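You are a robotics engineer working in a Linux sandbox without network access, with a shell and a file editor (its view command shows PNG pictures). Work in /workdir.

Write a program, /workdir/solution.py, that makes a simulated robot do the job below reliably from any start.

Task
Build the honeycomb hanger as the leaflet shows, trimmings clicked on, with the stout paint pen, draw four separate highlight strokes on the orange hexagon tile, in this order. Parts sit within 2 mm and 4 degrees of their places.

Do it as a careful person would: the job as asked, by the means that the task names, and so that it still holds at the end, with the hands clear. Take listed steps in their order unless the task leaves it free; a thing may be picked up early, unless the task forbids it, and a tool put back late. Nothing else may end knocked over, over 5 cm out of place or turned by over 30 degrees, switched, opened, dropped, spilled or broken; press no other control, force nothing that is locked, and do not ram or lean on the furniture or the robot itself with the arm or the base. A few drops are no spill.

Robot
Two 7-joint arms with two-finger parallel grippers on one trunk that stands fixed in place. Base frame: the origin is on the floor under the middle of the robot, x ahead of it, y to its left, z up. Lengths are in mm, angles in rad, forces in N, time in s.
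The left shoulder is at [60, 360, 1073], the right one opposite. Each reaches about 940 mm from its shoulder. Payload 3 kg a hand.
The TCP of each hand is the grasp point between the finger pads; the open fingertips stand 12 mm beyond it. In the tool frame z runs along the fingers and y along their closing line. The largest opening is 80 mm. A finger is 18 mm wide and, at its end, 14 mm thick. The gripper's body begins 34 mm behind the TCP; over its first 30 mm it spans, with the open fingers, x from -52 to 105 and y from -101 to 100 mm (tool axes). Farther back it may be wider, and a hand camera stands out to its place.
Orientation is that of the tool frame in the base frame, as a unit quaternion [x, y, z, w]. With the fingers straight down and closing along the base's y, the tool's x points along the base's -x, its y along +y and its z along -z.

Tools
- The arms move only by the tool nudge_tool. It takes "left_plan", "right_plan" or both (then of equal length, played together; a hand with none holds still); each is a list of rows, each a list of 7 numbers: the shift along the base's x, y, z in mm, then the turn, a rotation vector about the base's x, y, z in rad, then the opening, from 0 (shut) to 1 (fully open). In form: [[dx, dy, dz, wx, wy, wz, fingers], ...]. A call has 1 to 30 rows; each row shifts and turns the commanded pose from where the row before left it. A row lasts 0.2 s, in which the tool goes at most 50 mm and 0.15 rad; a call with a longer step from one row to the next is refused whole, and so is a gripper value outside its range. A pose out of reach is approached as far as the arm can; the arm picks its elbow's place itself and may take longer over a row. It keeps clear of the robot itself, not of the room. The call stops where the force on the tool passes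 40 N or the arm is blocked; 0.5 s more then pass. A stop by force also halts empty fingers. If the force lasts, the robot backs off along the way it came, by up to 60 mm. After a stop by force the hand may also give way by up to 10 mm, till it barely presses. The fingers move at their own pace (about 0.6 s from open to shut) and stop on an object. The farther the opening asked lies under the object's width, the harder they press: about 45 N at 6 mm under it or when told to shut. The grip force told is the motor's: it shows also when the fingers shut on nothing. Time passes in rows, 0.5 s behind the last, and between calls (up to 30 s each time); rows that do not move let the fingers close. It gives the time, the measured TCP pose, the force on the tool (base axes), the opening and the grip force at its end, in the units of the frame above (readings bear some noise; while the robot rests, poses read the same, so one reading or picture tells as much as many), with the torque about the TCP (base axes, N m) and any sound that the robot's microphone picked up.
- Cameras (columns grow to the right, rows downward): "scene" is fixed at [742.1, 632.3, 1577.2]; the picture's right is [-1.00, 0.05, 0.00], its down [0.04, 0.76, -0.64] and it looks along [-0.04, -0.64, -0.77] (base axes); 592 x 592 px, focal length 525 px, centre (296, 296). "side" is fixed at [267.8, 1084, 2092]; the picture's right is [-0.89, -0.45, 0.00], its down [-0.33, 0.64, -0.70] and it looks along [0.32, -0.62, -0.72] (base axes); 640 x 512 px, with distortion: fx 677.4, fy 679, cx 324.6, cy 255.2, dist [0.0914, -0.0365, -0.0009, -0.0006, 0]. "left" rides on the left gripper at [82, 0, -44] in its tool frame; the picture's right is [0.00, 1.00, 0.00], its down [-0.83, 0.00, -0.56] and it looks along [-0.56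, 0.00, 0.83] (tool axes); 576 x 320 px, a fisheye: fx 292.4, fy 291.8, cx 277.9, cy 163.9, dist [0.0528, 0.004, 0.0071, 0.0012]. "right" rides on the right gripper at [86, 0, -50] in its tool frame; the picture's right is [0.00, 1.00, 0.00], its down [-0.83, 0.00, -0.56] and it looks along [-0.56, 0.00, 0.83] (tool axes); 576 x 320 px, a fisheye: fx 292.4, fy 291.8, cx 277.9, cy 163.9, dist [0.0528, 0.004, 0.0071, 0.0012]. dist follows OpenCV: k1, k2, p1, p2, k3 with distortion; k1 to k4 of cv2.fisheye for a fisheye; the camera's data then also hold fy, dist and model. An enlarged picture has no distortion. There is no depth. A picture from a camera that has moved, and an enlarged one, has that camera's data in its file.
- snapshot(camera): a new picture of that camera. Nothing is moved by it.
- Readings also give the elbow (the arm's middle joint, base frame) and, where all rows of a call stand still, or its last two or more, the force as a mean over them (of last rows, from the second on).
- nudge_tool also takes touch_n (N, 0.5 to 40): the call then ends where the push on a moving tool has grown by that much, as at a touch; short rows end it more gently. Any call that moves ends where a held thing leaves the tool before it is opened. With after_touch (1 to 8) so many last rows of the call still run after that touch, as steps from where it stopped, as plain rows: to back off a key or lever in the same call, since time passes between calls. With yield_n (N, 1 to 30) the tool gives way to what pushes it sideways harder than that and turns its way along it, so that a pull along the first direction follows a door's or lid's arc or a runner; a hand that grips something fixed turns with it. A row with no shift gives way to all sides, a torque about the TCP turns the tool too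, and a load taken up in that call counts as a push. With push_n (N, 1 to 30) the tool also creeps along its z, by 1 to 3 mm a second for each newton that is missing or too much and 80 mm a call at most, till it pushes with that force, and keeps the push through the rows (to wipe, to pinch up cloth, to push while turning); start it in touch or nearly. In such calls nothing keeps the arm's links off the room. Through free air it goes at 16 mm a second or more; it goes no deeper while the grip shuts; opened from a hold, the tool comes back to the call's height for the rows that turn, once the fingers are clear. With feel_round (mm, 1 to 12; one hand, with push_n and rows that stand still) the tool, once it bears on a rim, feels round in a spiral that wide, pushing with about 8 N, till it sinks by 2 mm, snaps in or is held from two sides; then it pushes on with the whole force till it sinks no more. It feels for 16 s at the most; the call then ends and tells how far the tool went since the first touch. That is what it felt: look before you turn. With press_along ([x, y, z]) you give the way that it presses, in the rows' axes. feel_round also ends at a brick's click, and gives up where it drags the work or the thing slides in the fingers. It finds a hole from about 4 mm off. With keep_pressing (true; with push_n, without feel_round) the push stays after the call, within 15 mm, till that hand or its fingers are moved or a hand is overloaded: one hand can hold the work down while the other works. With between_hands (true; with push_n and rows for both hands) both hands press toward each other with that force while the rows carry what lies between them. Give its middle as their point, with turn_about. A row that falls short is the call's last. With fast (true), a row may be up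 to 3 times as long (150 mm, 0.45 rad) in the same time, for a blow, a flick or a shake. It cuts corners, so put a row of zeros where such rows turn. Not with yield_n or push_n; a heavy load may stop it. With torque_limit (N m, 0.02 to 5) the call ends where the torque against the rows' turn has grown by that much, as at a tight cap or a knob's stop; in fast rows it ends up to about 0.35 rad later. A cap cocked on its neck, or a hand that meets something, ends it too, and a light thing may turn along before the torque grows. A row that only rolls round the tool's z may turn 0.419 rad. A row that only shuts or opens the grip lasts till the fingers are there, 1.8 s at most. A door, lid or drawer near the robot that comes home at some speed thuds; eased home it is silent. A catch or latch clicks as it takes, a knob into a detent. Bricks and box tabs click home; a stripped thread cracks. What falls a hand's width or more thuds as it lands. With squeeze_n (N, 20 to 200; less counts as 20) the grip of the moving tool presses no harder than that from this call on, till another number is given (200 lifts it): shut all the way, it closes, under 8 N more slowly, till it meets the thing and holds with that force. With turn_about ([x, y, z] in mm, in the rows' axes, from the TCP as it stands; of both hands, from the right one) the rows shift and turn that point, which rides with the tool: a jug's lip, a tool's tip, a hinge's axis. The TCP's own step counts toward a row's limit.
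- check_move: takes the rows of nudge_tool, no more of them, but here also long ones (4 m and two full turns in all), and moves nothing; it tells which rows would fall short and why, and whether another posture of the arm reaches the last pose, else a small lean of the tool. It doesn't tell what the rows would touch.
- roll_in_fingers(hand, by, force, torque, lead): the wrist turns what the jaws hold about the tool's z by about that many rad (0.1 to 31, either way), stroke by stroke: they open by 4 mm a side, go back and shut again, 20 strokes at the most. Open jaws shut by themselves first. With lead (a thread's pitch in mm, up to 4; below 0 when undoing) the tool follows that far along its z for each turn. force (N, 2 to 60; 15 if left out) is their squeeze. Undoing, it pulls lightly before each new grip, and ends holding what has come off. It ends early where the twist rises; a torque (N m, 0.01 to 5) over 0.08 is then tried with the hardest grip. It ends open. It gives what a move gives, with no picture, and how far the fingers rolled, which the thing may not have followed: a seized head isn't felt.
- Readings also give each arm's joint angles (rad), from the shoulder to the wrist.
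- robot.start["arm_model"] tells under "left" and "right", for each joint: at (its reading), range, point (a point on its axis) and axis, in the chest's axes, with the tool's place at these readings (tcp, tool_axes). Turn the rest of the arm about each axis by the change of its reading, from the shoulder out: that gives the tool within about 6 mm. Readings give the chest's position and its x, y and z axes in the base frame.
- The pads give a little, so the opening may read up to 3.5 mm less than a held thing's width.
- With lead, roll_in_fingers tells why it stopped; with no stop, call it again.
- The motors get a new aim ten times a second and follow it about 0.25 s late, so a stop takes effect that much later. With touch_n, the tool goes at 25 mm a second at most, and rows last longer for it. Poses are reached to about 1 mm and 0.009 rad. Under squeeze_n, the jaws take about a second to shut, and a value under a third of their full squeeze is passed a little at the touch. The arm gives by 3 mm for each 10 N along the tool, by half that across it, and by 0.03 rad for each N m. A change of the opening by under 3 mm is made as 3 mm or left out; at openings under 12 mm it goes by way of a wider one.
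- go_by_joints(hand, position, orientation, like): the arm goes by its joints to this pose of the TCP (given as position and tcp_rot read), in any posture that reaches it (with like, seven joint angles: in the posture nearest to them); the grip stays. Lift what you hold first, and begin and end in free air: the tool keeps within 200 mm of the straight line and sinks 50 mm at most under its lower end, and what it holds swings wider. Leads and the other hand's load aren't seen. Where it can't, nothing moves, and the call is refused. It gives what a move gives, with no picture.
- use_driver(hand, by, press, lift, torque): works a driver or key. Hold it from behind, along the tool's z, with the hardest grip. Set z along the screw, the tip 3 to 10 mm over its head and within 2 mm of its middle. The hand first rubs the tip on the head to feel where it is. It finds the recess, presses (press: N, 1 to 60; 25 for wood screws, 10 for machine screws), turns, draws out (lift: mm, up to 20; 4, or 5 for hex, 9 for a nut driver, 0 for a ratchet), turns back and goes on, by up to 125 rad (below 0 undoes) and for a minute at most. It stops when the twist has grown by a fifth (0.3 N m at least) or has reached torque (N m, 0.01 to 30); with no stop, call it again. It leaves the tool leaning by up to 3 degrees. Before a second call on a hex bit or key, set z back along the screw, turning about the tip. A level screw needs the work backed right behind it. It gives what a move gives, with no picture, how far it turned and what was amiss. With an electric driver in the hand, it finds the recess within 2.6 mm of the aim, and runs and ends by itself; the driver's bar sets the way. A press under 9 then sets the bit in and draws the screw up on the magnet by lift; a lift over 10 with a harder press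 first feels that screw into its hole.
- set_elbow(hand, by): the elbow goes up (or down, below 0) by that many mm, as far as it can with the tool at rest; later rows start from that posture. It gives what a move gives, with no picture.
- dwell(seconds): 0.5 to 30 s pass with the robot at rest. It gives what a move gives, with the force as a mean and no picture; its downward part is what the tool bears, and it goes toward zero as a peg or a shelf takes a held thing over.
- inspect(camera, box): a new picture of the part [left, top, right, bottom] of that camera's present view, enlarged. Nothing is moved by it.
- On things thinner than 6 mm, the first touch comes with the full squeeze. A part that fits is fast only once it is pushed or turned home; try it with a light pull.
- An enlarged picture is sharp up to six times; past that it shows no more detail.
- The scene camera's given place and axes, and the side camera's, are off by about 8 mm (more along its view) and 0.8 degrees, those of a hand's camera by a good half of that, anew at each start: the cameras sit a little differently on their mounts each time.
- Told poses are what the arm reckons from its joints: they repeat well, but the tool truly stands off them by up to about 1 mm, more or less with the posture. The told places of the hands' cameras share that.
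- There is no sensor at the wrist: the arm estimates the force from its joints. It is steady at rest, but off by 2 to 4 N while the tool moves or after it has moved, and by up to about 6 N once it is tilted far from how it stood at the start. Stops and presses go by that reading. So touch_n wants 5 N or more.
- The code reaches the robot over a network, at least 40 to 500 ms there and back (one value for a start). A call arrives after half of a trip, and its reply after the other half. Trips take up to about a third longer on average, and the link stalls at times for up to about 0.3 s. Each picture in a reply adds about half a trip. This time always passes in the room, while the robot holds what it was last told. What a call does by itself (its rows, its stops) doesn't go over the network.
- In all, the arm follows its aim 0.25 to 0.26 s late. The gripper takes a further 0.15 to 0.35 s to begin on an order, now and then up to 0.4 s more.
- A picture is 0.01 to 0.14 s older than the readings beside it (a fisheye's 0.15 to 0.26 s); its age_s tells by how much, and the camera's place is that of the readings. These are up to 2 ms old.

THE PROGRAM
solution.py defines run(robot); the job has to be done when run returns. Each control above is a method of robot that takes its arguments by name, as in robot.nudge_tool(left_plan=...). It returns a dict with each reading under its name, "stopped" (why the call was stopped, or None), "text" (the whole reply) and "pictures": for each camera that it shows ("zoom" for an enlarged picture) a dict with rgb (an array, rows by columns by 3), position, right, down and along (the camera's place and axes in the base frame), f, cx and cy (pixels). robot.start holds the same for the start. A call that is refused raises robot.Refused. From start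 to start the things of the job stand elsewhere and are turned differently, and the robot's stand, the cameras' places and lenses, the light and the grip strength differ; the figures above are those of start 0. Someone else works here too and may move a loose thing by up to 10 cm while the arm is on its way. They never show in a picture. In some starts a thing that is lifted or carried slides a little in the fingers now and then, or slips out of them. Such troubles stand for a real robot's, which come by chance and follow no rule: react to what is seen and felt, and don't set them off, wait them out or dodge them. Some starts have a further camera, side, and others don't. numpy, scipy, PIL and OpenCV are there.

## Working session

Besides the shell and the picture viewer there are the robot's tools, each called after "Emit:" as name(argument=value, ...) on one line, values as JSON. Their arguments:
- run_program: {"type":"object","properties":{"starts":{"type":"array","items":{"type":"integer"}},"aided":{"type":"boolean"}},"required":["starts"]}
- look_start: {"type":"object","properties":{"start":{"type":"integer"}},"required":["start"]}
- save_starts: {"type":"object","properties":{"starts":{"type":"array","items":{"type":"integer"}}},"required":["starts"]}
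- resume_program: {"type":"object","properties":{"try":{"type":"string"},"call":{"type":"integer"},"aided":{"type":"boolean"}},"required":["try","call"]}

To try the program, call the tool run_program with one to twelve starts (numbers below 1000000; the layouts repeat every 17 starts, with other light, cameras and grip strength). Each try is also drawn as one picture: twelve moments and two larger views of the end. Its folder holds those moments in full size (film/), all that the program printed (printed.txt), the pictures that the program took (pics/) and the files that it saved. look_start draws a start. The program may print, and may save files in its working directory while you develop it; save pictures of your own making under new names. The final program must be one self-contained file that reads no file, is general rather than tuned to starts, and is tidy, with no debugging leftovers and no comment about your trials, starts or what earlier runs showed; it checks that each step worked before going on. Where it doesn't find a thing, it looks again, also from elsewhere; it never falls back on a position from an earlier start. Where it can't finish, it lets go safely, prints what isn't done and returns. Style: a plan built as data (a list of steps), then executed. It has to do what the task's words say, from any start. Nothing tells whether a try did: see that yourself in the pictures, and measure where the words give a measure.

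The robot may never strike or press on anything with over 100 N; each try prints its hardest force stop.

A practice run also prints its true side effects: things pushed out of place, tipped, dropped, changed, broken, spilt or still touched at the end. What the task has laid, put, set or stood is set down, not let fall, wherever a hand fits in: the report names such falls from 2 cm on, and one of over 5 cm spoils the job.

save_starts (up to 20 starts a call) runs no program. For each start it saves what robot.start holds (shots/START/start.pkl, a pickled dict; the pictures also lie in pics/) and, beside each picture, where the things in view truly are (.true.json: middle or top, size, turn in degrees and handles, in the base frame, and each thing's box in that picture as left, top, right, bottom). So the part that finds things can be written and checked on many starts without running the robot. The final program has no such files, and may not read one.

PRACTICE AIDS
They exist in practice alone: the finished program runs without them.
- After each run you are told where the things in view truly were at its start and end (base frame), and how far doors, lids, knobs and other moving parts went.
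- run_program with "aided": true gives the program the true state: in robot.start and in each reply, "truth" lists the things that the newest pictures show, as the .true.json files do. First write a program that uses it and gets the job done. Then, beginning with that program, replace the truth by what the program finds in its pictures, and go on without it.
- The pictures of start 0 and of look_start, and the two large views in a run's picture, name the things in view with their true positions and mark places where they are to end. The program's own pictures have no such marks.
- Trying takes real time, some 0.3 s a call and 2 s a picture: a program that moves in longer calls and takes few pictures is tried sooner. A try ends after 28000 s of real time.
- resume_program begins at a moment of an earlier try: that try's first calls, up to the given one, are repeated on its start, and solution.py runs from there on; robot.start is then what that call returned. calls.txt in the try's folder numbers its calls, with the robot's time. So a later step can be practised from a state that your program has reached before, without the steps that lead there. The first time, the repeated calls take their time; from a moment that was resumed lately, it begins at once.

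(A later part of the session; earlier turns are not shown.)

```bash
cd /workdir; awk -F'[# ]' '{n=$2+0} n>=284 || /^[^#]/ && seen {print} n>=284{seen=1}' runs/051_start3005/debug.txt | cut -c1-230
```

```text
#284 L103 sight<take<fetch_pen r pen q0.90 n0 [ 765.  -248.9  751.6] yaw10.5 lean1.5 d1.2 err(fwd,left,up) [0.85 0.76 2.55] 0.0 0.1s
#285 t532 grip<take<fetch_pen r 5r  -> [ 764.3 -249.7  854.1] [50.2  0. ] gap 15.4 39 F [ 0.  -0.6  1.4]  
#286 L104 measure_load<take_up<_slide_up r pen q0.92 n0 [ 765.1 -248.9  751.4] yaw10.5 lean1.5 d0.2 err(fwd,left,up) [0.24 1.39 2.36] 0.0 0.0s
#287 t534 fetch_pen<draw<attempt r 7r  -> [ 764.2 -249.7  905.9] [50.2  0.1] gap 15.4 39 F [-1.7 -3.  -1.9]  
#288 L105 measure_load<check_pen<fetch_pen r pen q0.87 n0 [ 765.3 -249.   803. ] yaw10.5 lean1.4 d0.2 err(fwd,left,up) [0.95 0.43 3.  ] 0.0 0.1s
#289 t538 carry<fetch_pen<draw r 13r  -> [749.4 -29.9 903. ] [87.7 -0.5] gap 29.4 0 F [ 2.1 -3.7  1. ] TEST: the held thing left the tool 
draw stroke 1: the right hand lost its hold
#290 t540 settle_grip<gone<clear_hands r 3r  -> [749.5 -30.5 903. ] [88.1 -0.2] gap 0.0 28 F [ 2.1 -2.5  1.7]  
#291 t541 settle_grip<gone<clear_hands r 3r  -> [749.6 -30.5 903. ] [88.1 -0.2] gap 0.0 28 F [ 2.2 -2.5  1.6]  
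the pen fell
#292 t544 grip<clear_hands<attempt r 5r  -> [749.5 -30.5 903. ] [88.1 -0.2] gap 29.0 0 F [ 2.1 -2.5  1.6]  
#293 t545 clear_hands<attempt<run r 1r  -> [750.2 -30.3 915.8] [88.1 -0.2] gap 29.0 0 F [-0.7  0.7  0.7]  
#294 t548 travel<overlook<search r 14r  -> [ 620.4 -149.4 1090.9] [0.3 0.5] gap 79.4 0 F [ 0.6  0.4 -0.8]  
#296 L107 sight_stowed_pen<pick_out_stray<search r pen q0.13 n0 [ 756.7 -243.9  750.5] yaw10.5 lean0.9 d8.6 err(fwd,left,up) [ -85.58 -221.44   12.46] 0.0 0.1s
#297 L108 FALLEN pick_out_stray<search<attempt r pen at [843. -24. 741.] mid [839.9 -20.3 749.7] yaw178 lean89 true ([841.0, -22.0, 748.0], 176.0, 90, [738.0, 757.0]) 5.0s
PUSH pen right [ 862.81 -105.93  758.46] h15 t20 by [-21.22  79.21]
#298 t565 travel<push<_logged_push r 12r  -> [ 862.6 -106.7  824.3] [15.  19.9] gap 79.4 0 F [-0.2 -1.3  2.2]  
#299 L109 sight<push<_logged_push r pen q0.80 n0 [837.1 -82.4 747.6] yaw176.9 lean89.6 d1.1 err(fwd,left,up) [-19.41 -57.34   9.57] 0.0 0.1s
#300 t568 push<_logged_push<make_way r 3r  -> [ 862.7 -105.6  783.1] [15. 20.] gap 0.0 29 F [-2.1 -1.5  2.1]  
#301 t570 push<_logged_push<make_way r 9r {'touch_n': 8} -> [ 863.1 -106.2  759.4] [15. 20.] gap 0.0 30 F [-0.6 -2.2  1.6]  
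#302 t577 push<_logged_push<make_way r 28r {'touch_n': 10} -> [840.7 -27.9 758.6] [15. 20.] gap 0.0 30 F [-2.7 -2.9  2. ]  
#303 t579 push<_logged_push<make_way r 6r  -> [840.2 -27.3 823.9] [15. 20.] gap 0.0 30 F [-0.3 -2.2 -0.5]  
#304 L110 sight<push<_logged_push r frame q0.88 n0 [648.4  18.2 740.7] yaw-156.9 lean2.4 d2.9 err(fwd,left,up) [-2.44 -0.95  0.66] 0.1 0.2s
#305 t581 travel<overlook<search r 3r  -> [840.2 -27.5 915.4] [15.1 19.8] gap 0.0 30 F [-1.5 -2.7  1.1]  
#306 t583 travel<overlook<search r 10r  -> [ 620.3 -150.1 1090.7] [-0.3  0.2] gap 80.1 0 F [ 0.   0.2 -1.8]  
#308 L112 sight_stowed_pen<pick_out_stray<search r pen q0.13 n0 [ 756.3 -243.6  750.5] yaw10.5 lean0.9 d9.2 err(fwd,left,up) [ -75.13 -269.04   12.45] 0.0 0.1s
#309 L113 FALLEN pick_out_stray<search<push r pen at [839.  23. 741.] mid [831.4  26.2 750. ] yaw174 lean88 true ([833.0, 25.0, 748.0], 172.0, 90, [738.0, 757.0]) 5.9s
draw stroke 1: the fallen pen could not be picked up
#310 t605 travel<overlook<search r 4r  -> [ 620.5 -150.  1090.7] [ 0.2 -0.2] gap 80.1 0 F [-1.1 -0.2 -1.3]  
#312 L115 sight_stowed_pen<pick_out_stray<search r pen q0.13 n0 [ 756.4 -243.8  750.5] yaw10.5 lean0.9 d8.9 err(fwd,left,up) [ -77.65 -268.5    12.46] 0.0 0.1s
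#313 L116 FALLEN pick_out_stray<search<attempt r pen at [838.  26. 741.] mid [830.9  25.8 749.8] yaw173 lean88 true ([833.0, 25.0, 748.0], 172.0, 90, [738.0, 757.0]) 5.8s
draw stroke 1: the fallen pen could not be picked up
#314 t630 park<travel<overlook r 10r  -> [ 450.1 -399.6 1051.1] [0.2 0. ] gap 80.1 0 F [ 0.2 -1.6 -0.3]  
#315 t634 travel<overlook<search l 14r  -> [ 699.9   60.9 1089.5] [40.   0.8] gap 80.1 0 F [-0.4  1.2  0.6]  
#317 L118 sight_stowed_pen<pick_out_stray<search l pen q0.07 n0 [ 771.7 -247.7  750.1] yaw10.5 lean0.2 d7.6 err(fwd,left,up) [-222.22 -169.58   12.12] 0.0 0.1s
#318 L119 FALLEN pick_out_stray<search<attempt l pen at [836.  23. 741.] mid [831.7  26.9 749.4] yaw173 lean89 true ([833.0, 25.0, 748.0], 172.0, 90, [738.0, 757.0]) 5.7s
draw stroke 1: the fallen pen could not be picked up
#319 t659 travel<overlook<search l 16r  -> [ 639.8   59.4 1091.1] [-60.3   0. ] gap 80.1 0 F [ 0.6 -0.9 -0.5]  
#321 L121 sight_stowed_pen<pick_out_stray<search l pen q0.05 n0 [ 767.6 -250.4  750.1] yaw10.5 lean0.4 d4.1 err(fwd,left,up) [ 206.67 -193.39   12.08] 0.0 0.1s
#322 L122 FALLEN pick_out_stray<search<attempt l pen at [837.  10. 741.] mid [832.6  25.1 748.6] yaw173 lean90 true ([833.0, 25.0, 748.0], 172.0, 90, [738.0, 757.0]) 5.7s
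draw stroke 1: the fallen pen could not be picked up
#323 t683 park<travel<overlook l 12r  -> [ 449.4  400.5 1050.6] [ 0.2 -0.3] gap 80.1 0 F [ 0.5  0.2 -1.7]  
#324 t686 travel<overlook<search r 14r  -> [ 699.3  -59.4 1090.5] [-40.    0.1] gap 80.1 0 F [-0.2 -1.1  0.2]  
#326 L124 sight_stowed_pen<pick_out_stray<search r pen q0.15 n0 [ 763.6 -238.1  750.3] yaw10.5 lean1.5 d10.3 err(fwd,left,up) [ 115.83 -246.19   12.33] 0.0 0.1s
#327 L125 FALLEN pick_out_stray<search<attempt r pen at [836.  22. 741.] mid [832.6  26.3 749.3] yaw173 lean89 true ([833.0, 25.0, 748.0], 172.0, 90, [738.0, 757.0]) 5.7s
draw stroke 1: the fallen pen could not be picked up
#328 t712 park<withdraw<attempt r 14r  -> [ 450.1 -400.3 1050.6] [-0.1 -0.1] gap 80.1 0 F [0.8 0.4 0.4]  
not done: draw stroke 1; draw stroke 2; draw stroke 3; draw stroke 4; put the pen back; put the pen stand back
```

View /workdir/runs/051_start3005/film.png

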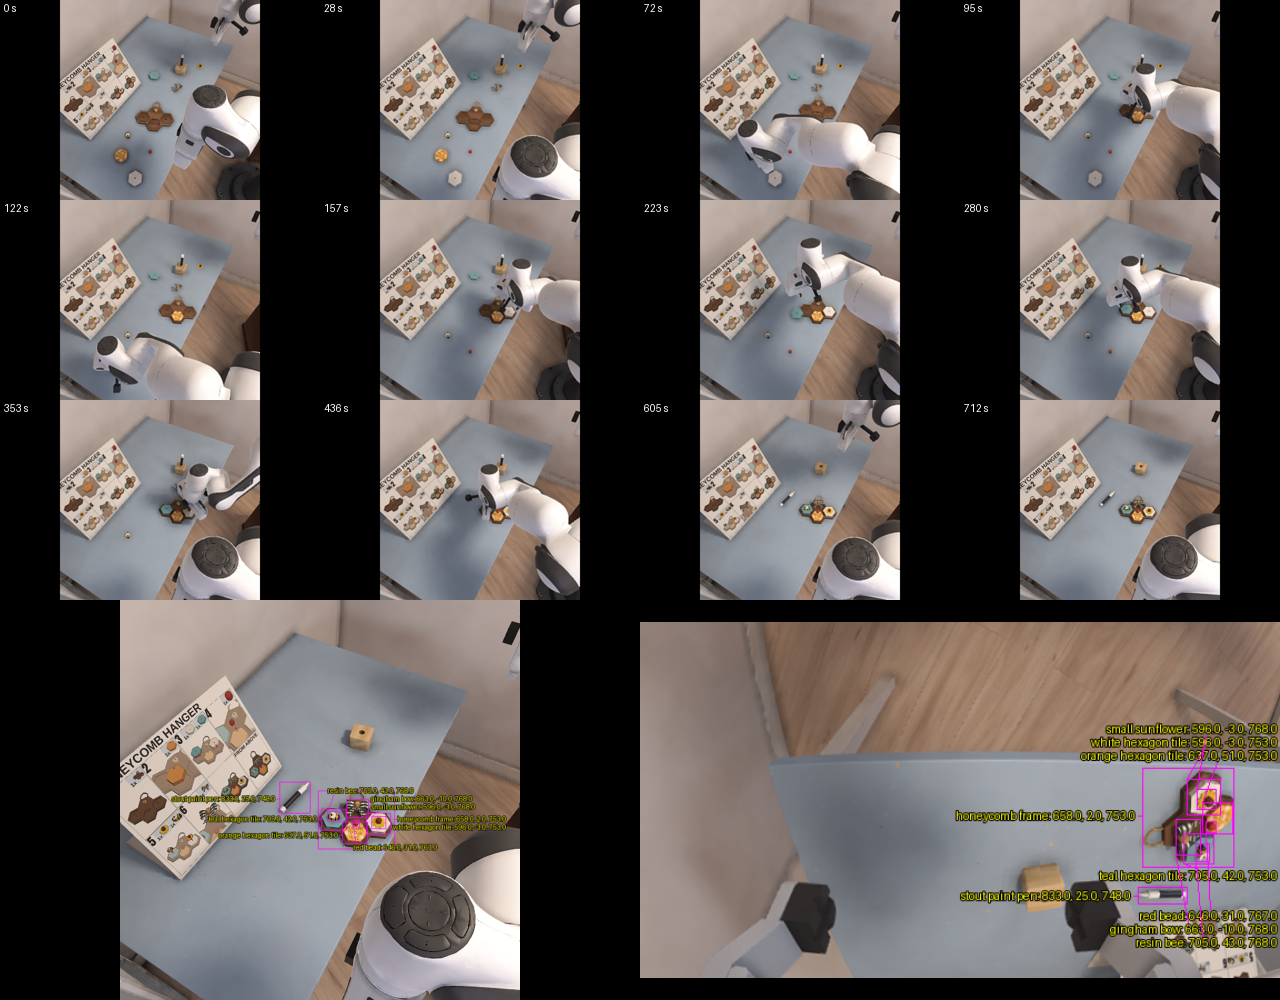

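```bash
cd /workdir; cat dev/p5_bench.py
```

```text
# --------------------------------------------------------------------------- the table and what is on it

ROOM = 2.5                                  # the least distance that a finger or a load keeps from a thing
COSY, EASY, FARTHEST = 0.78, 0.88, 0.965    # the strain allowed where there is a choice, for fine work, and at all
HOPELESS = 3000                             # the cost from which a move is not worth making


class Bench:
    """What is known of the table: its height and outline, the leaflet, and the poses of the things."""

    def __init__(self, height):
        self.height = height
        self.outline = self.sides = self.leaflet = None
        self.at, self.mounted = {}, set()
        self.shunned = []       # the stances in which a hand has failed
        self.tabulated = None   # the things' discs, kept till one of them moves

    def lay_out(self, charts):
        """Takes the table's outline and the leaflet's lower edge from the charts."""
        bare = np.vstack([chart.points[::3, ::3][chart.bare[::3, ::3]] for chart in charts])[:, :2]
        rows = np.unique(bare[:, 0] // 20, return_inverse=True)[1]
        self.sides = [np.median(end(bare[:, 1], rows, np.arange(rows.max() + 1)))
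                      for end in (ndimage.minimum, ndimage.maximum)]
        self.outline = ConvexHull(bare[(bare[:, 1] > self.sides[0]) & (bare[:, 1] < self.sides[1])]).equations
        paper = np.vstack([chart.points[chart.paper] for chart in charts])
        if len(paper) < 500:
            raise Trouble("the leaflet is not in view")
        y, column = np.unique(paper[:, 1] // 6 * 6 + 3, return_inverse=True)
        x = ndimage.minimum(paper[:, 0], column, np.arange(len(y)))
        lines = [(slope, offset) for slope in np.arange(-0.6, 0.61, 0.02) for offset in (x - slope * y)[::3]]
        slope, offset = max(lines, key=lambda line: np.sum(abs(x - line[0] * y - line[1]) < 5))
        foot = y[abs(x - slope * y - offset) < 9]
        middle = (foot.min() + foot.max()) / 2
        self.leaflet = (pose(offset + slope * middle, middle, self.height, -np.arctan(slope)),
                        np.ptp(foot) / 2 * np.hypot(1, slope))

    def askew(self, name, T=None):
        """Whether a thing lies tipped or on top of others, as after a fall."""
        T = self.at[name] if T is None else T
        if name == "pen":
            return lean_of(T) > 10 * DEG
        return name not in self.mounted and (lean_of(T) > 5 * DEG or name in SEATS and T[2, 3] > self.height + 4)

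    def group(self, name):
        """The thing and all that moves with it."""
        riders = {"frame": self.mounted, "stand": {"pen"}}.get(name, set())
        return {name} | {rider for rider in riders if rider in self.at and not self.askew(rider)}

    def put(self, name, T):
        if name == "frame":
            self.at.update({part: T @ SEATS[part] for part in self.mounted})
        if name == "stand" and name in self.at and "pen" in self.group(name):
            self.at["pen"] = T @ inv(self.at["stand"]) @ self.at["pen"]
        self.at[name], self.tabulated = T, None

    def fasten(self, name):
        self.mounted = self.mounted | {name}
        self.put(name, self.seat(name))

    def unfasten(self, name):
        self.mounted = self.mounted - {name}

    def forget(self, *names):
        self.at, self.tabulated = {name: T for name, T in self.at.items() if name not in names}, None

    def supposing(self, name, T):
        """The bench as it would be with a thing at that pose."""
        other = copy.copy(self)
        other.at = dict(self.at)
        other.put(name, T)
        return other

    def seat(self, name):
        return self.at["frame"] @ SEATS[name]

    def footprint(self, name):
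        """A thing with its riders as (x, y, lowest z, radius)."""
        return np.vstack([KINDS[n].discs(self.at[n])[:, :4] for n in self.group(name)])

    def covered(self):
        """The discs (x, y, radius) of the table on which things stand."""
        return np.vstack([self.footprint(name) for name in self.at] + [np.zeros((0, 4))])[:, [0, 1, 3]]

    def on_table(self, balls):
        return np.all(balls[:, :2] @ self.outline[:, :2].T + self.outline[:, 2] + balls[:, 3:] < 0)

    def distances(self, balls, skip=()):
        """How far the balls keep from each thing that reaches up to them, from the leaflet and the room."""
        if self.tabulated is None:
            self.tabulated = {name: KINDS[name].discs(T) for name, T in self.at.items()}
        found = {}
        for name, discs in self.tabulated.items():
            low = balls[balls[:, 2] < discs[:, 4].max() + 1]
            if name not in skip and len(low):
                apart = cdist(low[:, :2], discs[:, :2]) - low[:, 3:] - discs[:, 3]
                found[name] = np.where(low[:, 2:3] < discs[:, 4] + 1, apart, np.inf).min()
        foot, half_width = self.leaflet
        behind, along, above = apply(inv(foot), balls[:, :3]).T
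        found["leaflet"] = np.min(np.maximum(LEAFLET_LEAN * above - behind, abs(along) - half_width) - balls[:, 3]) - 8
        inside = np.minimum(balls[:, 1] - self.sides[0], self.sides[1] - balls[:, 1]) - balls[:, 3] + 35
        found["room"] = np.min(inside[above < 280], initial=np.inf)
        if balls[:, 2].min() < self.height - 3:
            found["table"] = 0.0
        return found

    def in_the_way(self, balls, skip=(), room=ROOM):
        return {name for name, distance in self.distances(balls, skip).items() if distance < room}

    def neared(self, name, balls):
        """What a thing would come too close to on a way, given as its footprints from the first one on."""
        before = self.distances(balls[:len(self.footprint(name))], self.group(name))
        return {other for other, distance in self.distances(balls, self.group(name)).items()
                if distance < min(ROOM, before.get(other, np.inf) - 1)}


class Hold(NamedTuple):
    """A grip that a hand can take, with what it costs, what is in its way, and how much room it has."""

    cost: float
    hand: Hand
    grip: Grip
    stance: np.ndarray
    blockers: set
    room: float


class Move(NamedTuple):
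    """A thing is to be taken like this and shifted to the goal, lifted by that much."""

    name: str
    hold: Hold
    goal: np.ndarray
    lift: float


class Push(NamedTuple):
    """A thing is to be pushed by the shut fingertips as they go from one stance to the other."""

    name: str
    hand: Hand
    start: np.ndarray
    end: np.ndarray


class Planner:
    """Chooses hands, grips, places and ways for the things as they stand on a bench."""

    TILTS = {"frame": (0, 12, 20), "stand": (0, 15, 30, 42), "pen": (0, 15, 30, 42),
             "part": (0, 12, 20, -12, -22, -30, -37, -44)}

    def __init__(self, hands, bench):
        self.hands, self.bench = hands, bench

    def supposing(self, name, T):
        return Planner(self.hands, self.bench.supposing(name, T))

    def holds(self, name, choice, T=None, strain=FARTHEST):
        """The grips of that choice that a hand reaches, the best first."""
        T, holds = self.bench.at[name] if T is None else T, []
        own = self.bench.group(name) - (set(PEGS) if name == "frame" else set())
        for hand, grip in itertools.product(self.hands, choice):
            stance = hand.wound(grip.stance(T))
            if hand.strain(stance) < strain:
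                apart = self.bench.distances(hand.balls(stance, grip.gap()), own)
                room = min(apart.values())
                failures = sum(norm((stance - failed) * [1, 1, 0, 40, 40]) < 12 for failed in self.bench.shunned)
                cost = (300 * max(0, hand.strain(stance) - 0.7) + 8 * abs(hand.wrist_turn(stance))
                        + 3 * max(0, 15 - room) + 90 * abs(grip.tilt - grip.pitch(T))
                        + (80 + 8 * grip.tips) * grip.rough + 150 * failures)
                holds.append(Hold(cost, hand, grip, stance, {n for n in apart if apart[n] < ROOM}, room))
        return sorted(holds, key=lambda hold: hold.cost)

    def handles(self, name):
        """The holds by which a thing can be shifted."""
        kind, T, tilts = KINDS[name], self.bench.at[name], self.TILTS.get(name, self.TILTS["part"])
        choice = frame_handles(self.bench.mounted) if name == "frame" else kind.handles
        if name == "stand" and "pen" not in self.bench.group(name):
            choice = kind.pinches
        if self.bench.askew(name):
            rises = [(grip, abs(grip.across(T)[2])) for grip in kind.pinches]
            choice = [grip for grip, rise in rises
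                      if rise < 0.3 and grip.tips + rise * grip.width / 2 < kind.height - 3.5]
            if lean_of(T) > 150 * DEG:      # a thing on its back rolls over most easily about its longest line
                choice = [grip for grip in choice if grip.width > 0.95 * max(other.width for other in choice)]
            tilts = self.TILTS["part"]
        choice = [grip._replace(tilt=tilt * DEG) for grip in choice for tilt in tilts]
        return self.holds(name, [grip for grip in choice if grip.rough or abs(grip.tilt - grip.pitch(T)) < 100 * DEG])

    def placings(self, name):
        """The free holds on a part just over its seat."""
        holds = self.holds(name, KINDS[name].grips, self.bench.seat(name) @ pose(z=2), EASY)
        return [hold for hold in holds if not hold.blockers]

    def mounting(self, name, strain=0.94):
        """The best pair of holds to take a part and put it on its seat in one go, or None."""
        period, placings = KINDS[name].period, self.placings(name) if lean_of(self.bench.at[name]) < 5 * DEG else []
        pairs = [(pick, place) for pick in self.holds(name, KINDS[name].grips, strain=strain) if not pick.blockers
                 for place in placings if place.hand is pick.hand
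                 and (not period or abs(wrap(pick.grip.heading - place.grip.heading, period)) < 0.01)]
        return min(pairs, key=lambda p: p[0].cost + p[1].cost + 12 * abs(p[0].stance[3] - p[1].stance[3]), default=None)

    def sweep(self, hand, stances, gap, load=None, strain=FARTHEST):
        """The balls of the hand and those of its load (name, pose in the hand) along a way; None if out of reach."""
        way = [stances[0], *between(stances, 14, 0.14)]
        if max(hand.strain(stance) for stance in way) > strain + 0.01:
            return None
        carried = [np.zeros((0, 4))]
        if load:
            name, held = load
            carried = [self.bench.supposing(name, tool_pose(stance) @ held).footprint(name) for stance in way]
        return np.vstack([hand.balls(stance, gap) for stance in way]), np.vstack(carried)

    def route(self, hand, start, goal, heights, gap, load=None):
        """Stances from start to goal: up to one of the heights, across, if need be by a detour, and down.

        A load stays over the table and goes round other things rather than over them.
        """
        start, goal = hand.wound(start), hand.wound(goal)
        vias = [(start[:2] + goal[:2]) / 2, *box(range(480, 840, 30), hand.sign * np.arange(-180, 520, 35), [0])[:, :2]]
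        radius, things = KINDS[load[0]].radius if load else 0, self.bench.covered()

        def toll(a, b):
            over = (cdist(np.linspace(a, b, 25), things[:, :2]) - things[:, 2]).min(1) < radius + 8 if load else 0
            return norm(b - a) * (1 + 6 * np.mean(over))

        vias = [via for via in vias if not load or self.bench.on_table(np.r_[via, 0, radius + 25][None])]
        vias.sort(key=lambda via: toll(start[:2], via) + toll(via, goal[:2]))
        for height, via in itertools.product(heights, vias[:40:1 if load else 2] + vias[40:200:8]):
            up, over = (at_height(s, max(height, s[2])) for s in (start, goal))
            share = (norm(via - up[:2]) + 1) / (norm(via - up[:2]) + norm(via - over[:2]) + 2)
            way = [up, hand.wound(np.r_[via, (up + share * (over - up))[2:]]), over]
            swept = self.sweep(hand, way, gap, load, max(FARTHEST, hand.strain(start), hand.strain(goal)))
            if swept and not self.bench.in_the_way(np.vstack(swept)):
                return way + [goal]
        raise Trouble("no free way for the hand")

    def shifting(self, name, hold, goal, lift):
        """What is in the way of a straight shift of a thing, and the balls that it sweeps."""
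        ends = [hold.stance, hold.hand.wound(hold.grip.landing(self.bench.at[name], goal))]
        stances = [at_height(end, max(ends[0][2], ends[1][2]) + lift) for end in ends]
        held = inv(tool_pose(hold.stance)) @ self.bench.at[name]
        swept = self.sweep(hold.hand, stances, hold.grip.gap(), (name, held))
        if not swept:
            return {"reach"}, None
        hand = np.vstack([swept[0], *(hold.hand.balls(end, hold.grip.gap()) for end in ends)])
        load = swept[1] + [0, 0, 0, 4]
        blockers = self.bench.in_the_way(hand, self.bench.group(name)) | self.bench.neared(name, load)
        return blockers, np.vstack([hand, load])

    def goals(self, name, xs, ys, turns, per_turn, tipped=False):
        """Poses on a grid, at rest or tipped as the thing is, each with how far it would have to go."""
        T, kind = self.bench.at[name], KINDS[name]
        here = kind.middle(T)[:2]
        attitude = pose(yaw=yaw_of(T)) @ (PEN_LYING if name == "pen" else np.eye(4))
        if tipped:
            attitude = pose(*-here, -kind.lowest(T)) @ T
        goals = [(norm(here - (x, y)) + per_turn * abs(turn), pose(x, y, self.bench.height, turn) @ attitude)
                 for x, y, turn in box(xs, ys, np.array(turns) * DEG)]
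        return sorted(goals, key=lambda goal: goal[0])

    def places(self, name, tipped=False):
        """The poses to which a thing may be shifted, the nearest first."""
        T = self.bench.at[name]
        if name == "stand":
            # Dragged by its pen, the stand turns till a corner leads; along its diagonals it keeps its turn.
            goals = [T @ pose(*far * unit((corner + aside) * DEG))
                     for far in range(40, 300, 20) for aside in (0, -12, 12) for corner in range(45, 360, 90)]
        else:
            grid = range(560, 860, 25), range(-500, 501, 25), (0, -45, 45, -90, 90)
            least = 0 if self.bench.askew(name) and not tipped else 15
            goals = [goal for far, goal in self.goals(name, *grid, 50, tipped) if far >= least]
        return [goal for goal in goals if any(norm(goal[:2, 3] - hand.shoulder[:2]) < 780 for hand in self.hands)]

    def shift_to(self, name, goals, suits=lambda goal: True):
        """A move that takes a thing to the first of these goals that is free and suits, or None."""
        T, askew = self.bench.at[name], self.bench.askew(name)
        holds = [hold for hold in self.handles(name) if not hold.blockers]
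        margin = [0, 0, 0, -20 if name == "frame" else 15]
        for goal in goals if holds else ():
            there = self.bench.supposing(name, goal)
            footprint = there.footprint(name)
            if there.in_the_way(footprint, there.group(name), 18) or not there.on_table(footprint + margin):
                continue
            able = [hold for hold in holds[:60] if hold.hand.strain(hold.grip.landing(T, goal)) < FARTHEST
                    and (not askew or hold.grip.rights(T, goal))][:8]
            if able and suits(goal):
                for lift, hold in itertools.product((32, 48) if askew else (0, 30), able):
                    barred = lift and not askew and (hold.grip.rough or name in ("stand", "frame"))
                    if not (barred or self.shifting(name, hold, goal, lift)[0]):
                        return Move(name, hold, goal, lift)
        return None

    def handy(self, name):
        """Whether a hand can take a thing firmly and with ease."""
        if self.bench.askew(name):
            return name == "pen" and self.standing_up(COSY) is not None
        return any(not hold.blockers for hold in self.holds(name, KINDS[name].grips, strain=COSY))

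    def shift_aside(self, name, balls=None, frame=None, ready=True):
        """A move that takes a thing clear of the balls, to where it is handy or even ready for mounting."""
        final = self if frame is None else self.supposing("frame", frame)

        def suits(goal):
            there = final.supposing(name, goal)
            if balls is not None and there.bench.in_the_way(balls, room=15) & there.bench.group(name):
                return False
            if ready and name in SEATS:
                pair = there.mounting(name, COSY)
                return pair is not None and pair[0].room > 2 * ROOM
            return there.handy(name)

        return self.shift_to(name, self.places(name), suits)

    def shift_tipped(self, name):
        """A move that takes a tipped part, as it lies, to where a hand can stand it up."""

        def suits(goal):
            upright = pose(*KINDS[name].middle(goal)[:2], self.bench.height, yaw_of(goal))
            return any(not hold.blockers and hold.grip.rights(goal, upright)
                       and max(map(hold.hand.strain, (hold.stance, hold.grip.landing(goal, upright)))) < EASY
                       for hold in self.supposing(name, goal).handles(name))

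        return self.shift_to(name, self.places(name, tipped=True), suits)

    def way_for(self, name):
        """The next move towards getting a part mounted that can't be mounted from where it lies."""
        move = self.shift_aside(name) or (None if self.handy(name) else self.shift_aside(name, ready=False))
        if move is None and name in SEATS and self.bench.askew(name):
            move = self.shift_tipped(name)
        loose = set(self.bench.at) - self.bench.group("frame") - {name}
        blocked = [(hold.cost + 200 * len(movers) + 200 * ("stand" in movers), hold, movers)
                   for hold in self.handles(name) if hold.blockers and hold.blockers <= loose
                   for movers in [sorted({"stand" if n == "pen" else n for n in hold.blockers})]]
        for _, hold, movers in sorted(blocked, key=lambda entry: entry[0])[:4]:
            if move is None:
                inward = np.r_[70 * unit(hold.hand.bearing(hold.stance)), 0, 0, 0]
                balls = np.vstack([hold.hand.balls(hold.stance - k * inward, hold.grip.gap()) for k in range(3)])
                move = self.shift_aside(movers[0], balls) or self.shift_aside(movers[0], balls, ready=False)
        return move or self.frame_away(name) or self.pushing(name)

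    def frame_away(self, name):
        """A move that draws the frame back from a thing which lies too close to it for the fingers, or None."""

        def hindered(F):
            holds = self.supposing("frame", F).handles(name)
            return sum(not hold.blockers.isdisjoint(self.bench.group("frame")) for hold in holds)

        def frees(F):
            return hindered(F) < before / 2

        T, steps = self.bench.at["frame"], np.arange(-90, 91, 15)
        before = hindered(T)
        if not before or KINDS[name].lowest(self.bench.at[name]) > self.bench.height + 4:
            return None
        goals = [F for _, F in self.goals("frame", T[0, 3] + steps, T[1, 3] + steps, (0, -15, 15, -30, 30), 150)]
        return (self.shift_to("frame", goals, lambda F: self.supposing("frame", F).workable() and frees(F))
                or self.shift_to("frame", goals, frees))

    def pushing(self, name):
        """The shortest push that gives the fingers more room round a thing, or None."""
        T = self.bench.at[name]
        before = sum(not hold.blockers for hold in self.handles(name))
        for far, side in itertools.product(range(15, 91, 15), np.arange(0, 360, 15) * DEG):
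            goals = [pose(*gone * unit(side)) @ T for gone in range(0, far + 1, 5)]
            lane = np.vstack([self.bench.supposing(name, goal).footprint(name) for goal in goals]) + [0, 0, 4, -2]
            if self.bench.neared(name, lane) or not self.bench.on_table(lane):
                continue
            push = self.push_along(name, side, far)
            if push and sum(not hold.blockers for hold in self.supposing(name, goals[-1]).handles(name)) > before + 2:
                return push
        return None

    def push_along(self, name, side, far):
        """A push on the middle of a thing towards that side, as low as the fingertips get; or None."""
        T, kind, way = self.bench.at[name], KINDS[name], unit(side)
        middle, discs = kind.middle(T)[:2], kind.discs(T)
        met = discs[abs((discs[:, :2] - middle) @ unit(side + 90 * DEG)) < discs[:, 3] + FINGER_WIDTH / 2]
        behind = middle + way * (np.min((met[:, :2] - middle) @ way - met[:, 3]) - 18)
        if any(norm(behind - failed[:2]) < 6 for failed in self.bench.shunned):
            return None
        heights = np.arange(max(met[:, 2].min(), self.bench.height) + 3, met[:, 4].max() - 3, 1.5)
        for z, tilt, heading, hand in itertools.product(heights, (0, 20), (0, 180, 90, 270), self.hands):
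            start = hand.wound(Grip(heading * DEG, 0, 0, tilt=tilt * DEG).stance(pose(*behind, z, side)))
            end = hand.wound(start + np.r_[(far + 7) * way, 0, 0, 0])
            swept = self.sweep(hand, [start, end], 0)
            if swept and not (self.bench.in_the_way(swept[0], {name}) or self.bench.in_the_way(hand.balls(start, 0))):
                return Push(name, hand, start, end)
        return None

    def stowing(self, hand, tilt, strain=FARTHEST):
        """The best hold on the pen in its stand for a hand that is tilted against it by that much, or None."""
        choice = [grip._replace(tilt=tilt) for grip in KINDS["pen"].grips]
        holds = [hold for hold in self.holds("pen", choice, self.bench.at["stand"] @ pose(z=PEN_FOOT), strain)
                 if hold.hand is hand and not hold.blockers]
        return min(holds, key=lambda hold: hold.cost - 70 * tilt * np.cos(hold.stance[3] - hand.bearing(hold.stance)),
                   default=None)

    def standing_up(self, strain=EASY):
        """The best hold on the fallen pen with which it can be stood in its stand, or None."""
        for hold in self.handles("pen"):
            tilt = hold.grip.tilt - hold.grip.pitch(self.bench.at["pen"])
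            fits = hold.grip.tips == PEN_TIPS and -71 * DEG < tilt < 56 * DEG and hold.hand.strain(hold.stance) < strain
            if fits and not hold.blockers and self.stowing(hold.hand, tilt):
                return hold
        return None

    def drawing(self):
        """The best pair of holds to take the pen and to draw with it on the orange tile, or None."""
        stowed = self.supposing("pen", self.bench.at["stand"] @ pose(z=PEN_FOOT)) if self.bench.askew("pen") else self
        picks = {(hold.hand, hold.grip.tilt): hold for hold in stowed.handles("pen")[::-1] if not hold.blockers}
        choice = [Grip(side * 90 * DEG, 2 * PEN_RADIUS, PEN_TIPS, tilt=tilt * DEG)
                  for side in (1, -1) for tilt in self.TILTS["pen"]]
        pairs = [(picks[hold.hand, hold.grip.tilt], hold)
                 for hold in self.holds("pen", choice, self.bench.seat("orange") @ pose(0, -8, TILE_HEIGHT), 0.92)
                 if (hold.hand, hold.grip.tilt) in picks and not hold.blockers]
        return min(pairs, key=lambda pair: pair[0].cost + pair[1].cost, default=None)

    def workable(self):
        """Whether all the work that is left can be done with the frame where it is."""
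        left = set(SEATS) - self.bench.mounted
        return all(self.placings(name) for name in left) and self.drawing() is not None

    def frame_move(self):
        """The next move towards a frame that the hands can work on; None if they can."""
        bench, loose = self.bench, set(SEATS) - self.bench.mounted

        def handovers(F):
            """About how many shifts the loose parts would need with the frame at that pose."""
            count = 0
            for name in loose:
                places = np.array([(F @ SEATS[name])[:2, 3], bench.at[name][:2, 3]])
                away = [norm(places - hand.shoulder[:2]) for hand in self.hands]
                count += min((1 * (part > 785) + 1 * (part > 880) for seat, part in away if seat < 768), default=99)
            return count

        turns = (0, -12, 12, -25, 25, -50, 50, -75, 75)
        goals = self.goals("frame", range(620, 800, 15), range(-160, 161, 20), turns, 200)
        goals = sorted(((cost + 40 + 120 * handovers(F), F) for cost, F in goals), key=lambda goal: goal[0])
        least = 120 * handovers(bench.at["frame"]) if self.workable() else HOPELESS
        best, obstacles, lane = None, [], None
        holds = [hold for hold in self.handles("frame") if hold.blockers <= loose]
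        for cost, F in goals:
            if cost >= least:
                break
            there = self.supposing("frame", F)
            footprint = there.bench.footprint("frame")
            crowding = there.bench.in_the_way(footprint, bench.group("frame"), 14)
            if cost + 170 * len(crowding) >= least or not crowding <= loose or not bench.on_table(footprint):
                continue
            there.bench.forget(*crowding)
            for hold in holds[:10] if there.workable() else ():
                blockers, swept = self.shifting("frame", hold, F, 0)
                total = cost + 0.3 * hold.cost + 170 * len(blockers | crowding)
                if blockers <= loose and total < least:
                    least, best = total, Move("frame", hold, F, 0)
                    obstacles, lane = sorted(blockers | crowding), np.vstack([swept, footprint])
        if least >= HOPELESS:
            raise Trouble("there is no place for the frame that the hands reach")
        if not obstacles:
            return best
        moves = (self.shift_aside(name, lane, best.goal, ready) for ready in (True, False) for name in obstacles)
        move = next((move for move in moves if move), None)
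        if move is None:
            raise Trouble("the frame's way can't be cleared")
        return move
```

```bash
cd /workdir; sed -n 150,263p dev/p2_things.py; cat tmp/mc.py; ls tmp/*.py
```

```text
    def rights(self, T, goal):
        """Whether that landing leaves the thing nearly in the goal's attitude, or tips it as far as a hand can."""
        tipped = self.landing(T, goal)[4] - self.tilt
        return abs(wrap(self.pitch(goal) - self.pitch(T) - tipped)) < 28 * DEG or abs(tipped) > 60 * DEG

    def gap(self):
        """How wide the fingers open for it."""
        return min(self.width + 13, FULL_GAP)


def grips(step, width, tips, **more):
    """The same grip from all sides, in steps of that many degrees."""
    return [Grip(heading * DEG, width, tips, **more) for heading in range(0, 360, step)]


def attitudes(leans, step):
    """Turns that tip a thing by each of these angles, towards all sides in steps of that angle."""
    return [pose(yaw=side) @ twist([0, 0, 0, lean * DEG, 0, 0]) for lean in leans
            for side in np.linspace(0, 2 * np.pi, max(1, round(360 * np.sin(lean * DEG) / step)), endpoint=False)]


class Kind:
    """A thing of the kit.

    discs: (x, y, radius, top) of upright cylinders that it fills, which reach down by depth at the most.
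    period: the turn after which it looks the same (0 if round).  tumbles: the attitudes that it may fall into.
    grips serve to mount it, handles to shift it on the table, and pinches to pick it up after a fall.
    """

    def __init__(self, title, shape, discs, period, grips=(), handles=(), pinches=(), tumbles=(), depth=np.inf):
        self.title, self.shape, self.period, self.tumbles = title, shape, period * DEG, tumbles
        self.grips, self.handles, self.pinches = grips, handles or grips, pinches or handles or grips
        discs = np.array(discs, float)
        self.radii, self.heads = discs[:, 2], discs[:, [0, 1, 3]]
        self.feet = np.c_[discs[:, :2], np.maximum(discs[:, 3] - depth, 0)]
        self.radius, self.height = max(norm(discs[:, :2]) + self.radii), discs[:, 3].max()
        self.hull = np.vstack([ring(r, z, (x, y), corners=6) for x, y, r, top in discs for z in (0, top)])

    def discs(self, T):
        """Upright cylinders (x, y, lowest z, radius, highest z) that hold it at this pose."""
        feet, heads = apply(T, self.feet), apply(T, self.heads)
        slant = self.radii * np.sin(lean_of(T))
        return np.c_[(feet + heads)[:, :2] / 2, np.minimum(feet, heads)[:, 2] - slant,
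                     self.radii + norm((heads - feet)[:, :2]) / 2, np.maximum(feet, heads)[:, 2] + slant]

    def middle(self, T):
        return apply(T, [0, 0, self.height / 2])

    def lowest(self, T):
        return apply(T, self.shape.points)[:, 2].min()


def tile_kind(colour, hole, period):
    def pinches(offsets, heights):
        return [Grip(heading, TILE_WIDTH, tips, *aside * unit(heading), rough=True)
                for heading in np.arange(0, 360, 60) * DEG for aside in offsets for tips in heights]

    return Kind(colour + " tile", tile_shape(hole), hexagon_discs(TILE_RADIUS, TILE_HEIGHT), period,
                grips(60, TILE_WIDTH, 7.2), grips(60, TILE_WIDTH, 2.5) + pinches([12], [2.5]),
                pinches((0, -9, 9), (2.0, 5.0, 8.0)), attitudes(range(0, 51, 10), 10))


def bow_loops(tips):
    return [Grip((end + skew) * DEG, 24 + abs(skew) / 2, tips, x, rough=True)
            for end in (0, 180) for skew in (-20, 0, 20) for x in (-19, 19)]


def frame_handles(filled):
    """The outer walls of the empty pockets, and the tiles in the others."""
    handles = []
    for name in POCKETS:
        if name in filled:
            handles += grips(60, TILE_WIDTH, RIM + 2, x=CELLS[name][0], y=CELLS[name][1])
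            continue
        for out in np.arange(30, 360, 60) * DEG:
            x, y = CELLS[name] + 0.433 * (LOBE_RADIUS + POCKET_RADIUS) * unit(out)
            if np.sum(norm(np.array(list(CELLS.values())) - (x, y)) < LOBE_RADIUS) == 1:
                handles += [Grip(out + side * 90 * DEG, 8.2, FLOOR + 1.8, x, y) for side in (1, -1)]
    return handles


FRAME_DISCS = (sum((hexagon_discs(LOBE_RADIUS, RIM, centre) for centre in CELLS.values()), [])
               + [(*peg, 3, PEG_TOP) for peg in PEGS.values()] + [(*PEGS["bow"], 9, DECK), (0, 88, 22, 9)])
BOW_DISCS = [(0, 0, 8, 16)] + [(side * x, y, radius, top) for side in (1, -1) for x, y, radius, top in
                               [(18, 0, 11, 15), (24, 7, 6, 15), (24, -7, 6, 15), (10, -17, 7, 4), (18, -27, 9, 4)]]
BOW_HANDLES = grips(180, 16, 5.8) + grips(18, 63, 5.8, rough=True) + bow_loops(5.8)
BEE_TIPS = 4.3                          # keeps its thin wings off the middle of the pads, where they can catch
BEE_ENDS = [grip._replace(width=norm(unit(grip.heading) * (19, 32))) for grip in grips(18, 0, BEE_TIPS, rough=True)]
STAND_DISCS = [(x, y, 15, STAND_HEIGHT) for x in (-17, 0, 17) for y in (-17, 0, 17)]
PEN_TIPS = 92.0
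PEN_DISCS = [(0, 0, PEN_RADIUS + 3, top) for top in np.arange(1, 11) * PEN_LENGTH / 10]
PEN_PINCHES = [Grip(side * 90 * DEG, 2 * PEN_RADIUS, PEN_TIPS + 10 * k) for side in (1, -1) for k in range(-7, 3)]
PEN_LYING = pose(z=PEN_RADIUS) @ twist([0, 0, 0, 90 * DEG, 0, 0]) @ pose(z=-PEN_LENGTH / 2)
ANY_WAY_UP = attitudes(range(0, 181, 18), 18)

KINDS = {
    "frame": Kind("frame", frame_shape(), FRAME_DISCS, 360),
    "orange": tile_kind("orange", HANGING_HOLE, 360),
    "white": tile_kind("white", (0, 0), 60),
    "teal": tile_kind("teal", (0, 0), 60),
    "bead": Kind("red bead", bead_shape(), [(0, 0, 7.5, 14)], 0, grips(20, 15, 2.5),
                 pinches=grips(15, 15, 2.5, rough=True), tumbles=ANY_WAY_UP),
    "sunflower": Kind("sunflower", sunflower_shape(), [(0, 0, 19, 3.3), (0, 0, 7.5, 15)], 36, grips(18, 15, 4.8),
                      pinches=grips(18, 15, 4.8) + grips(18, 37, -3.0, rough=True), tumbles=ANY_WAY_UP),
    "bee": Kind("bee", bee_shape(), [(0, 0, 9.5, 15), (-8, 0, 8, 14), (8, 0, 8, 14)], 360, grips(180, 17, BEE_TIPS),
                grips(180, 17, BEE_TIPS) + BEE_ENDS, tumbles=ANY_WAY_UP),
    "bow": Kind("bow", bow_shape(), BOW_DISCS, 360, grips(180, 16, 5.8), BOW_HANDLES, BOW_HANDLES + bow_loops(10.3),
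                attitudes(range(0, 61, 12), 12)),
    "stand": Kind("pen stand", stand_shape(), STAND_DISCS, 90, grips(20, 2 * PEN_RADIUS, PEN_FOOT + PEN_TIPS),
                  pinches=grips(90, 60, 28)),
    "pen": Kind("pen", pen_shape(), PEN_DISCS, 0, grips(20, 2 * PEN_RADIUS, PEN_TIPS), pinches=PEN_PINCHES,
                tumbles=attitudes(range(50, 131, 8), 4), depth=PEN_LENGTH / 10),
}
"""mc.py SEED N [names]: drops parts along their ways, lets them settle on a height map, and runs the planner."""
from plan1 import *
import sys,copy,collections
from scipy.spatial.transform import Rotation
def inhex(p,c,r):
    q=p[:,:2]-c; return np.max([abs(q@unit(a*DEG)) for a in (30,90,150)],axis=0)<r*.866
def height(b,pts,skip):
    h=np.zeros(len(pts)); p=apply(inv(b.at['frame']),pts)
    for n,c in CELLS.items(): h[inhex(p,c,42)]=RIM
    for n in POCKETS: h[inhex(p,CELLS[n],32.5)]=DECK if n in b.mounted else FLOOR
    h[norm(p[:,:2]-PEGS['bow'])<9]=DECK; h[(norm(p[:,:2]-(0,88))<22)&(h<9)]=6
    for c in PEGS.values(): h[norm(p[:,:2]-c)<2.2]=25
    h+=740
    for n,T in b.at.items():
        if n not in('frame',skip) and not (n in POCKETS and n in b.mounted) and norm(T[:2,3]-pts[0,:2])<200:
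            for x,y,lo,r,top in KINDS[n].discs(T):
                m=norm(pts[:,:2]-(x,y))<r; h[m]=np.maximum(h[m],top)
    return h
def cloud(name):
    out=[]; rng=np.random.default_rng(0)
    for s in KINDS[name].shape.solids:
        tri=s.points[s.hull.simplices]; A=norm(np.cross(tri[:,1]-tri[:,0],tri[:,2]-tri[:,0]))/2
        k=rng.choice(len(A),int(A.sum()/7)+5,p=A/A.sum()); w=rng.dirichlet([1,1,1],len(k)); out+=[np.einsum('nk,nkj->nj',w,tri[k]),s.points[s.hull.vertices]]
    return np.vstack(out)
CL={n:cloud(n) for n in KINDS if n not in('frame','stand')}
COM={n:np.array([0,0,{'sunflower':4,'pen':66,'bee':6,'bead':6.5,'bow':6}.get(n,7)]) for n in CL}
def settle(b,name,T,rng,slide=.25):
    pts=CL[name]-COM[name]; R=T[:3,:3].copy(); c=apply(T,COM[name]); size=norm(pts).max()
    def z(R,xy):
        q=pts@R.T; q[:,:2]+=xy; return np.max(height(b,q,name)-q[:,2])
    best=z(R,c[:2]); xy=c[:2].copy()
    for i in range(700):
        s=rng.choice([.1,.4,1.2]); d=rng.normal(size=2)*s*(rng.random()<.6); w=np.r_[rng.normal(size=2),rng.normal()*.3]*s/size*1.5
        R2=Rotation.from_rotvec(w).as_matrix()@R; z2=z(R2,xy+d)
        if z2+slide*norm(d)*.3<best: best,R,xy=z2,R2,xy+d
    if name=='pen': R=(pose(yaw=np.arctan2(R[0,2],-R[1,2]))@twist([0,0,0,np.arccos(R[2,2]),0,0]))[:3,:3]
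    out=np.eye(4); out[:3,:3]=R; out[:3,3]=np.r_[xy,best]-R@COM[name]
    return levelled(out) if lean_of(out)<5*DEG else out
def clone(b):
    o=copy.copy(b); o.at=dict(b.at); o.tabulated=None; return o
def rescue(b,H,name,rng,say):
    P=Planner(H,b)
    for n in range(12):
        if name!='pen' and not b.askew(name) and not P.placings(name):
            for _ in range(6):
                m=P.frame_move()
                if m is None: break
                say('    F '+show(m,b)); b.put(m.name,m.goal)
                if m.name=='frame': break
        if (P.standing_up() if name=='pen' else P.mounting(name)): return n
        m=P.way_for(name)
        if m is None: return 'stuck'
        if isinstance(m,Push):
            d=(m.end-m.start)[:2]; u=d/norm(d); say('    PUSH %s %s h%d t%d by %s'%(m.hand.side,m.start[:3].round(),m.start[3]/DEG,m.start[4]/DEG,d.round())); b.shunned.append(m.start)
            T=b.at[name]
            for _ in range(int(norm(d)-7)//2):
                q=apply(pose(*2*u)@T,CL[name]); up=np.max(height(b,q,name)-q[:,2])
                if up>3: break
                T=pose(*2*u,max(up,-1))@T
            b.put(name,settle(b,name,T,rng)); continue
        say('    '+show(m,b)+' lean %d z %d'%(lean_of(b.at[name])/DEG,KINDS[name].middle(b.at[name])[2]-740))
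        if m.name=='frame':
            c=KINDS[name].middle(b.at[name]); rides=height(b,c[None],name)[0]>741
            if rides: b.put(name,m.goal@inv(b.at['frame'])@b.at[name])
            b.put('frame',m.goal); b.put(name,settle(b,name,b.at[name],rng))
        elif b.askew(m.name):
            T=tool_pose(m.hold.grip.landing(b.at[m.name],m.goal))@inv(tool_pose(m.hold.stance))@b.at[m.name]; say('         lands at %d'%(lean_of(T)/DEG)); b.put(m.name,settle(b,m.name,T,rng))
        else: b.put(m.name,m.goal)
    return 'loop'
def stages(s,H):
    f=f'/workdir/tmp/stages{s}.pkl'
    if not os.path.exists(f):
        b=bench_for(s); P=Planner(H,b); out={}
        for _ in range(8):
            m=P.frame_move()
            if m is None: break
            b.put(m.name,m.goal)
            if m.name=='frame': break
        for k in ('orange','white','teal','bead','sunflower','bee','bow'):
            while not (pair:=P.mounting(k)): m=P.way_for(k); b.put(m.name,m.goal)
            a,c=pair; held=inv(tool_pose(a.stance))@b.at[k]; b.forget(k)
            rt=P.route(a.hand,a.stance,raised(c.stance,35-SEATS[k][2,3]),a.stance[2]+np.array(LIFTS),a.grip.width,(k,held))
            out[k]=(dict(vars(clone(b))),[tool_pose(x)@held for x in between([a.stance]+rt,10,.1)]); b.put(k,b.seat(k)); b.mounted=b.mounted|{k}
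        a,c=P.drawing(); held=inv(tool_pose(a.stance))@b.at['pen']; b.forget('pen')
        rt=P.route(a.hand,raised(a.stance,51),raised(c.stance,24),a.stance[2]-9+np.array(LIFTS),16,('pen',held))
        out['pen']=(dict(vars(clone(b))),[tool_pose(x)@held for x in between(rt,10,.1)]); pickle.dump(out,open(f,'wb'))
    return pickle.load(open(f,'rb'))
def case(seed,H,names):
    rng=np.random.default_rng(seed); s=int(rng.integers(17)); name=names[rng.integers(len(names))]; st,way=stages(s,H)[name]
    b=Bench(740); vars(b).update(st); b=clone(b); b.shunned=[]
    T=way[int(len(way)*(1-rng.random()**1.5*.97-1e-6))]; T=pose(*rng.normal(size=2)*6)@T@pose(yaw=rng.normal()*.3)
    if name=='pen': T=pose(*T[:3,3],rng.random()*7)@twist([0,0,0,90*DEG,0,0])@pose(z=-rng.uniform(0,40))
    elif name in('bead','bee','sunflower') and rng.random()<.3: T=T@twist([0,0,0,rng.choice([90,-90,180])*DEG,0,0])
    b.put(name,settle(b,name,T,rng)); return s,name,b,rng
if __name__=='__main__':
    H=hands(); names=sys.argv[3:] or list(CL); tally=collections.Counter()
    for seed in range(int(sys.argv[1]),int(sys.argv[1])+int(sys.argv[2])):
        s,name,b,rng=case(seed,H,names); T=b.at[name]; c=KINDS[name].middle(T); loc=apply(inv(b.at['frame']),c); log=[]; t=time.time()
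        try: r=rescue(b,H,name,rng,log.append)
        except Trouble as e: r=str(e)
        tally[name,r if isinstance(r,str) else 'ok']+=1
        if isinstance(r,str) or r>5: print(seed,'L',s,name,c.round(),'in frame',loc.round(),'lean %d'%(lean_of(T)/DEG),'->',r,len(log),'%.0fs'%(time.time()-t),flush=True)
    print(sorted(tally.items()))
tmp/b1.py
tmp/b2.py
tmp/b3.py
tmp/b4.py
tmp/b5.py
tmp/b6.py
tmp/b7.py
tmp/bee.py
tmp/c2.py
tmp/cal2.py
tmp/chk.py
tmp/clicks.py
tmp/common.py
tmp/d1.py
tmp/d2.py
tmp/e1.py
tmp/e2.py
tmp/e3.py
tmp/e4.py
tmp/e5.py
tmp/e6.py
tmp/e7.py
tmp/e8.py
tmp/ed.py
tmp/ends.py
tmp/f1.py
tmp/f2.py
tmp/f3.py
tmp/fing.py
tmp/fing2.py
tmp/fing3.py
tmp/fitframe.py
tmp/geo.py
tmp/gfit.py
tmp/insp.py
tmp/joints.py
tmp/leaf.py
tmp/mc.py
tmp/mc1.py
tmp/mc2.py
tmp/mont.py
tmp/p2.py
tmp/parts0.py
tmp/parts1.py
tmp/parts2.py
tmp/parts3.py
tmp/parts4.py
tmp/parts5.py
tmp/parts6.py
tmp/parts7.py
tmp/pic.py
tmp/plan1.py
tmp/plan2.py
tmp/plan3.py
tmp/pn.py
tmp/posture.py
tmp/reach.py
tmp/replay.py
tmp/s1.py
tmp/s2.py
tmp/same.py
tmp/seg.py
tmp/seg2.py
tmp/slid.py
tmp/spot.py
tmp/spot2.py
tmp/stale.py
tmp/synth.py
tmp/synth1.py
tmp/tidy1.py
tmp/unused.py
tmp/v1.py
tmp/v2.py
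tmp/v3.py
tmp/zooms.py
```

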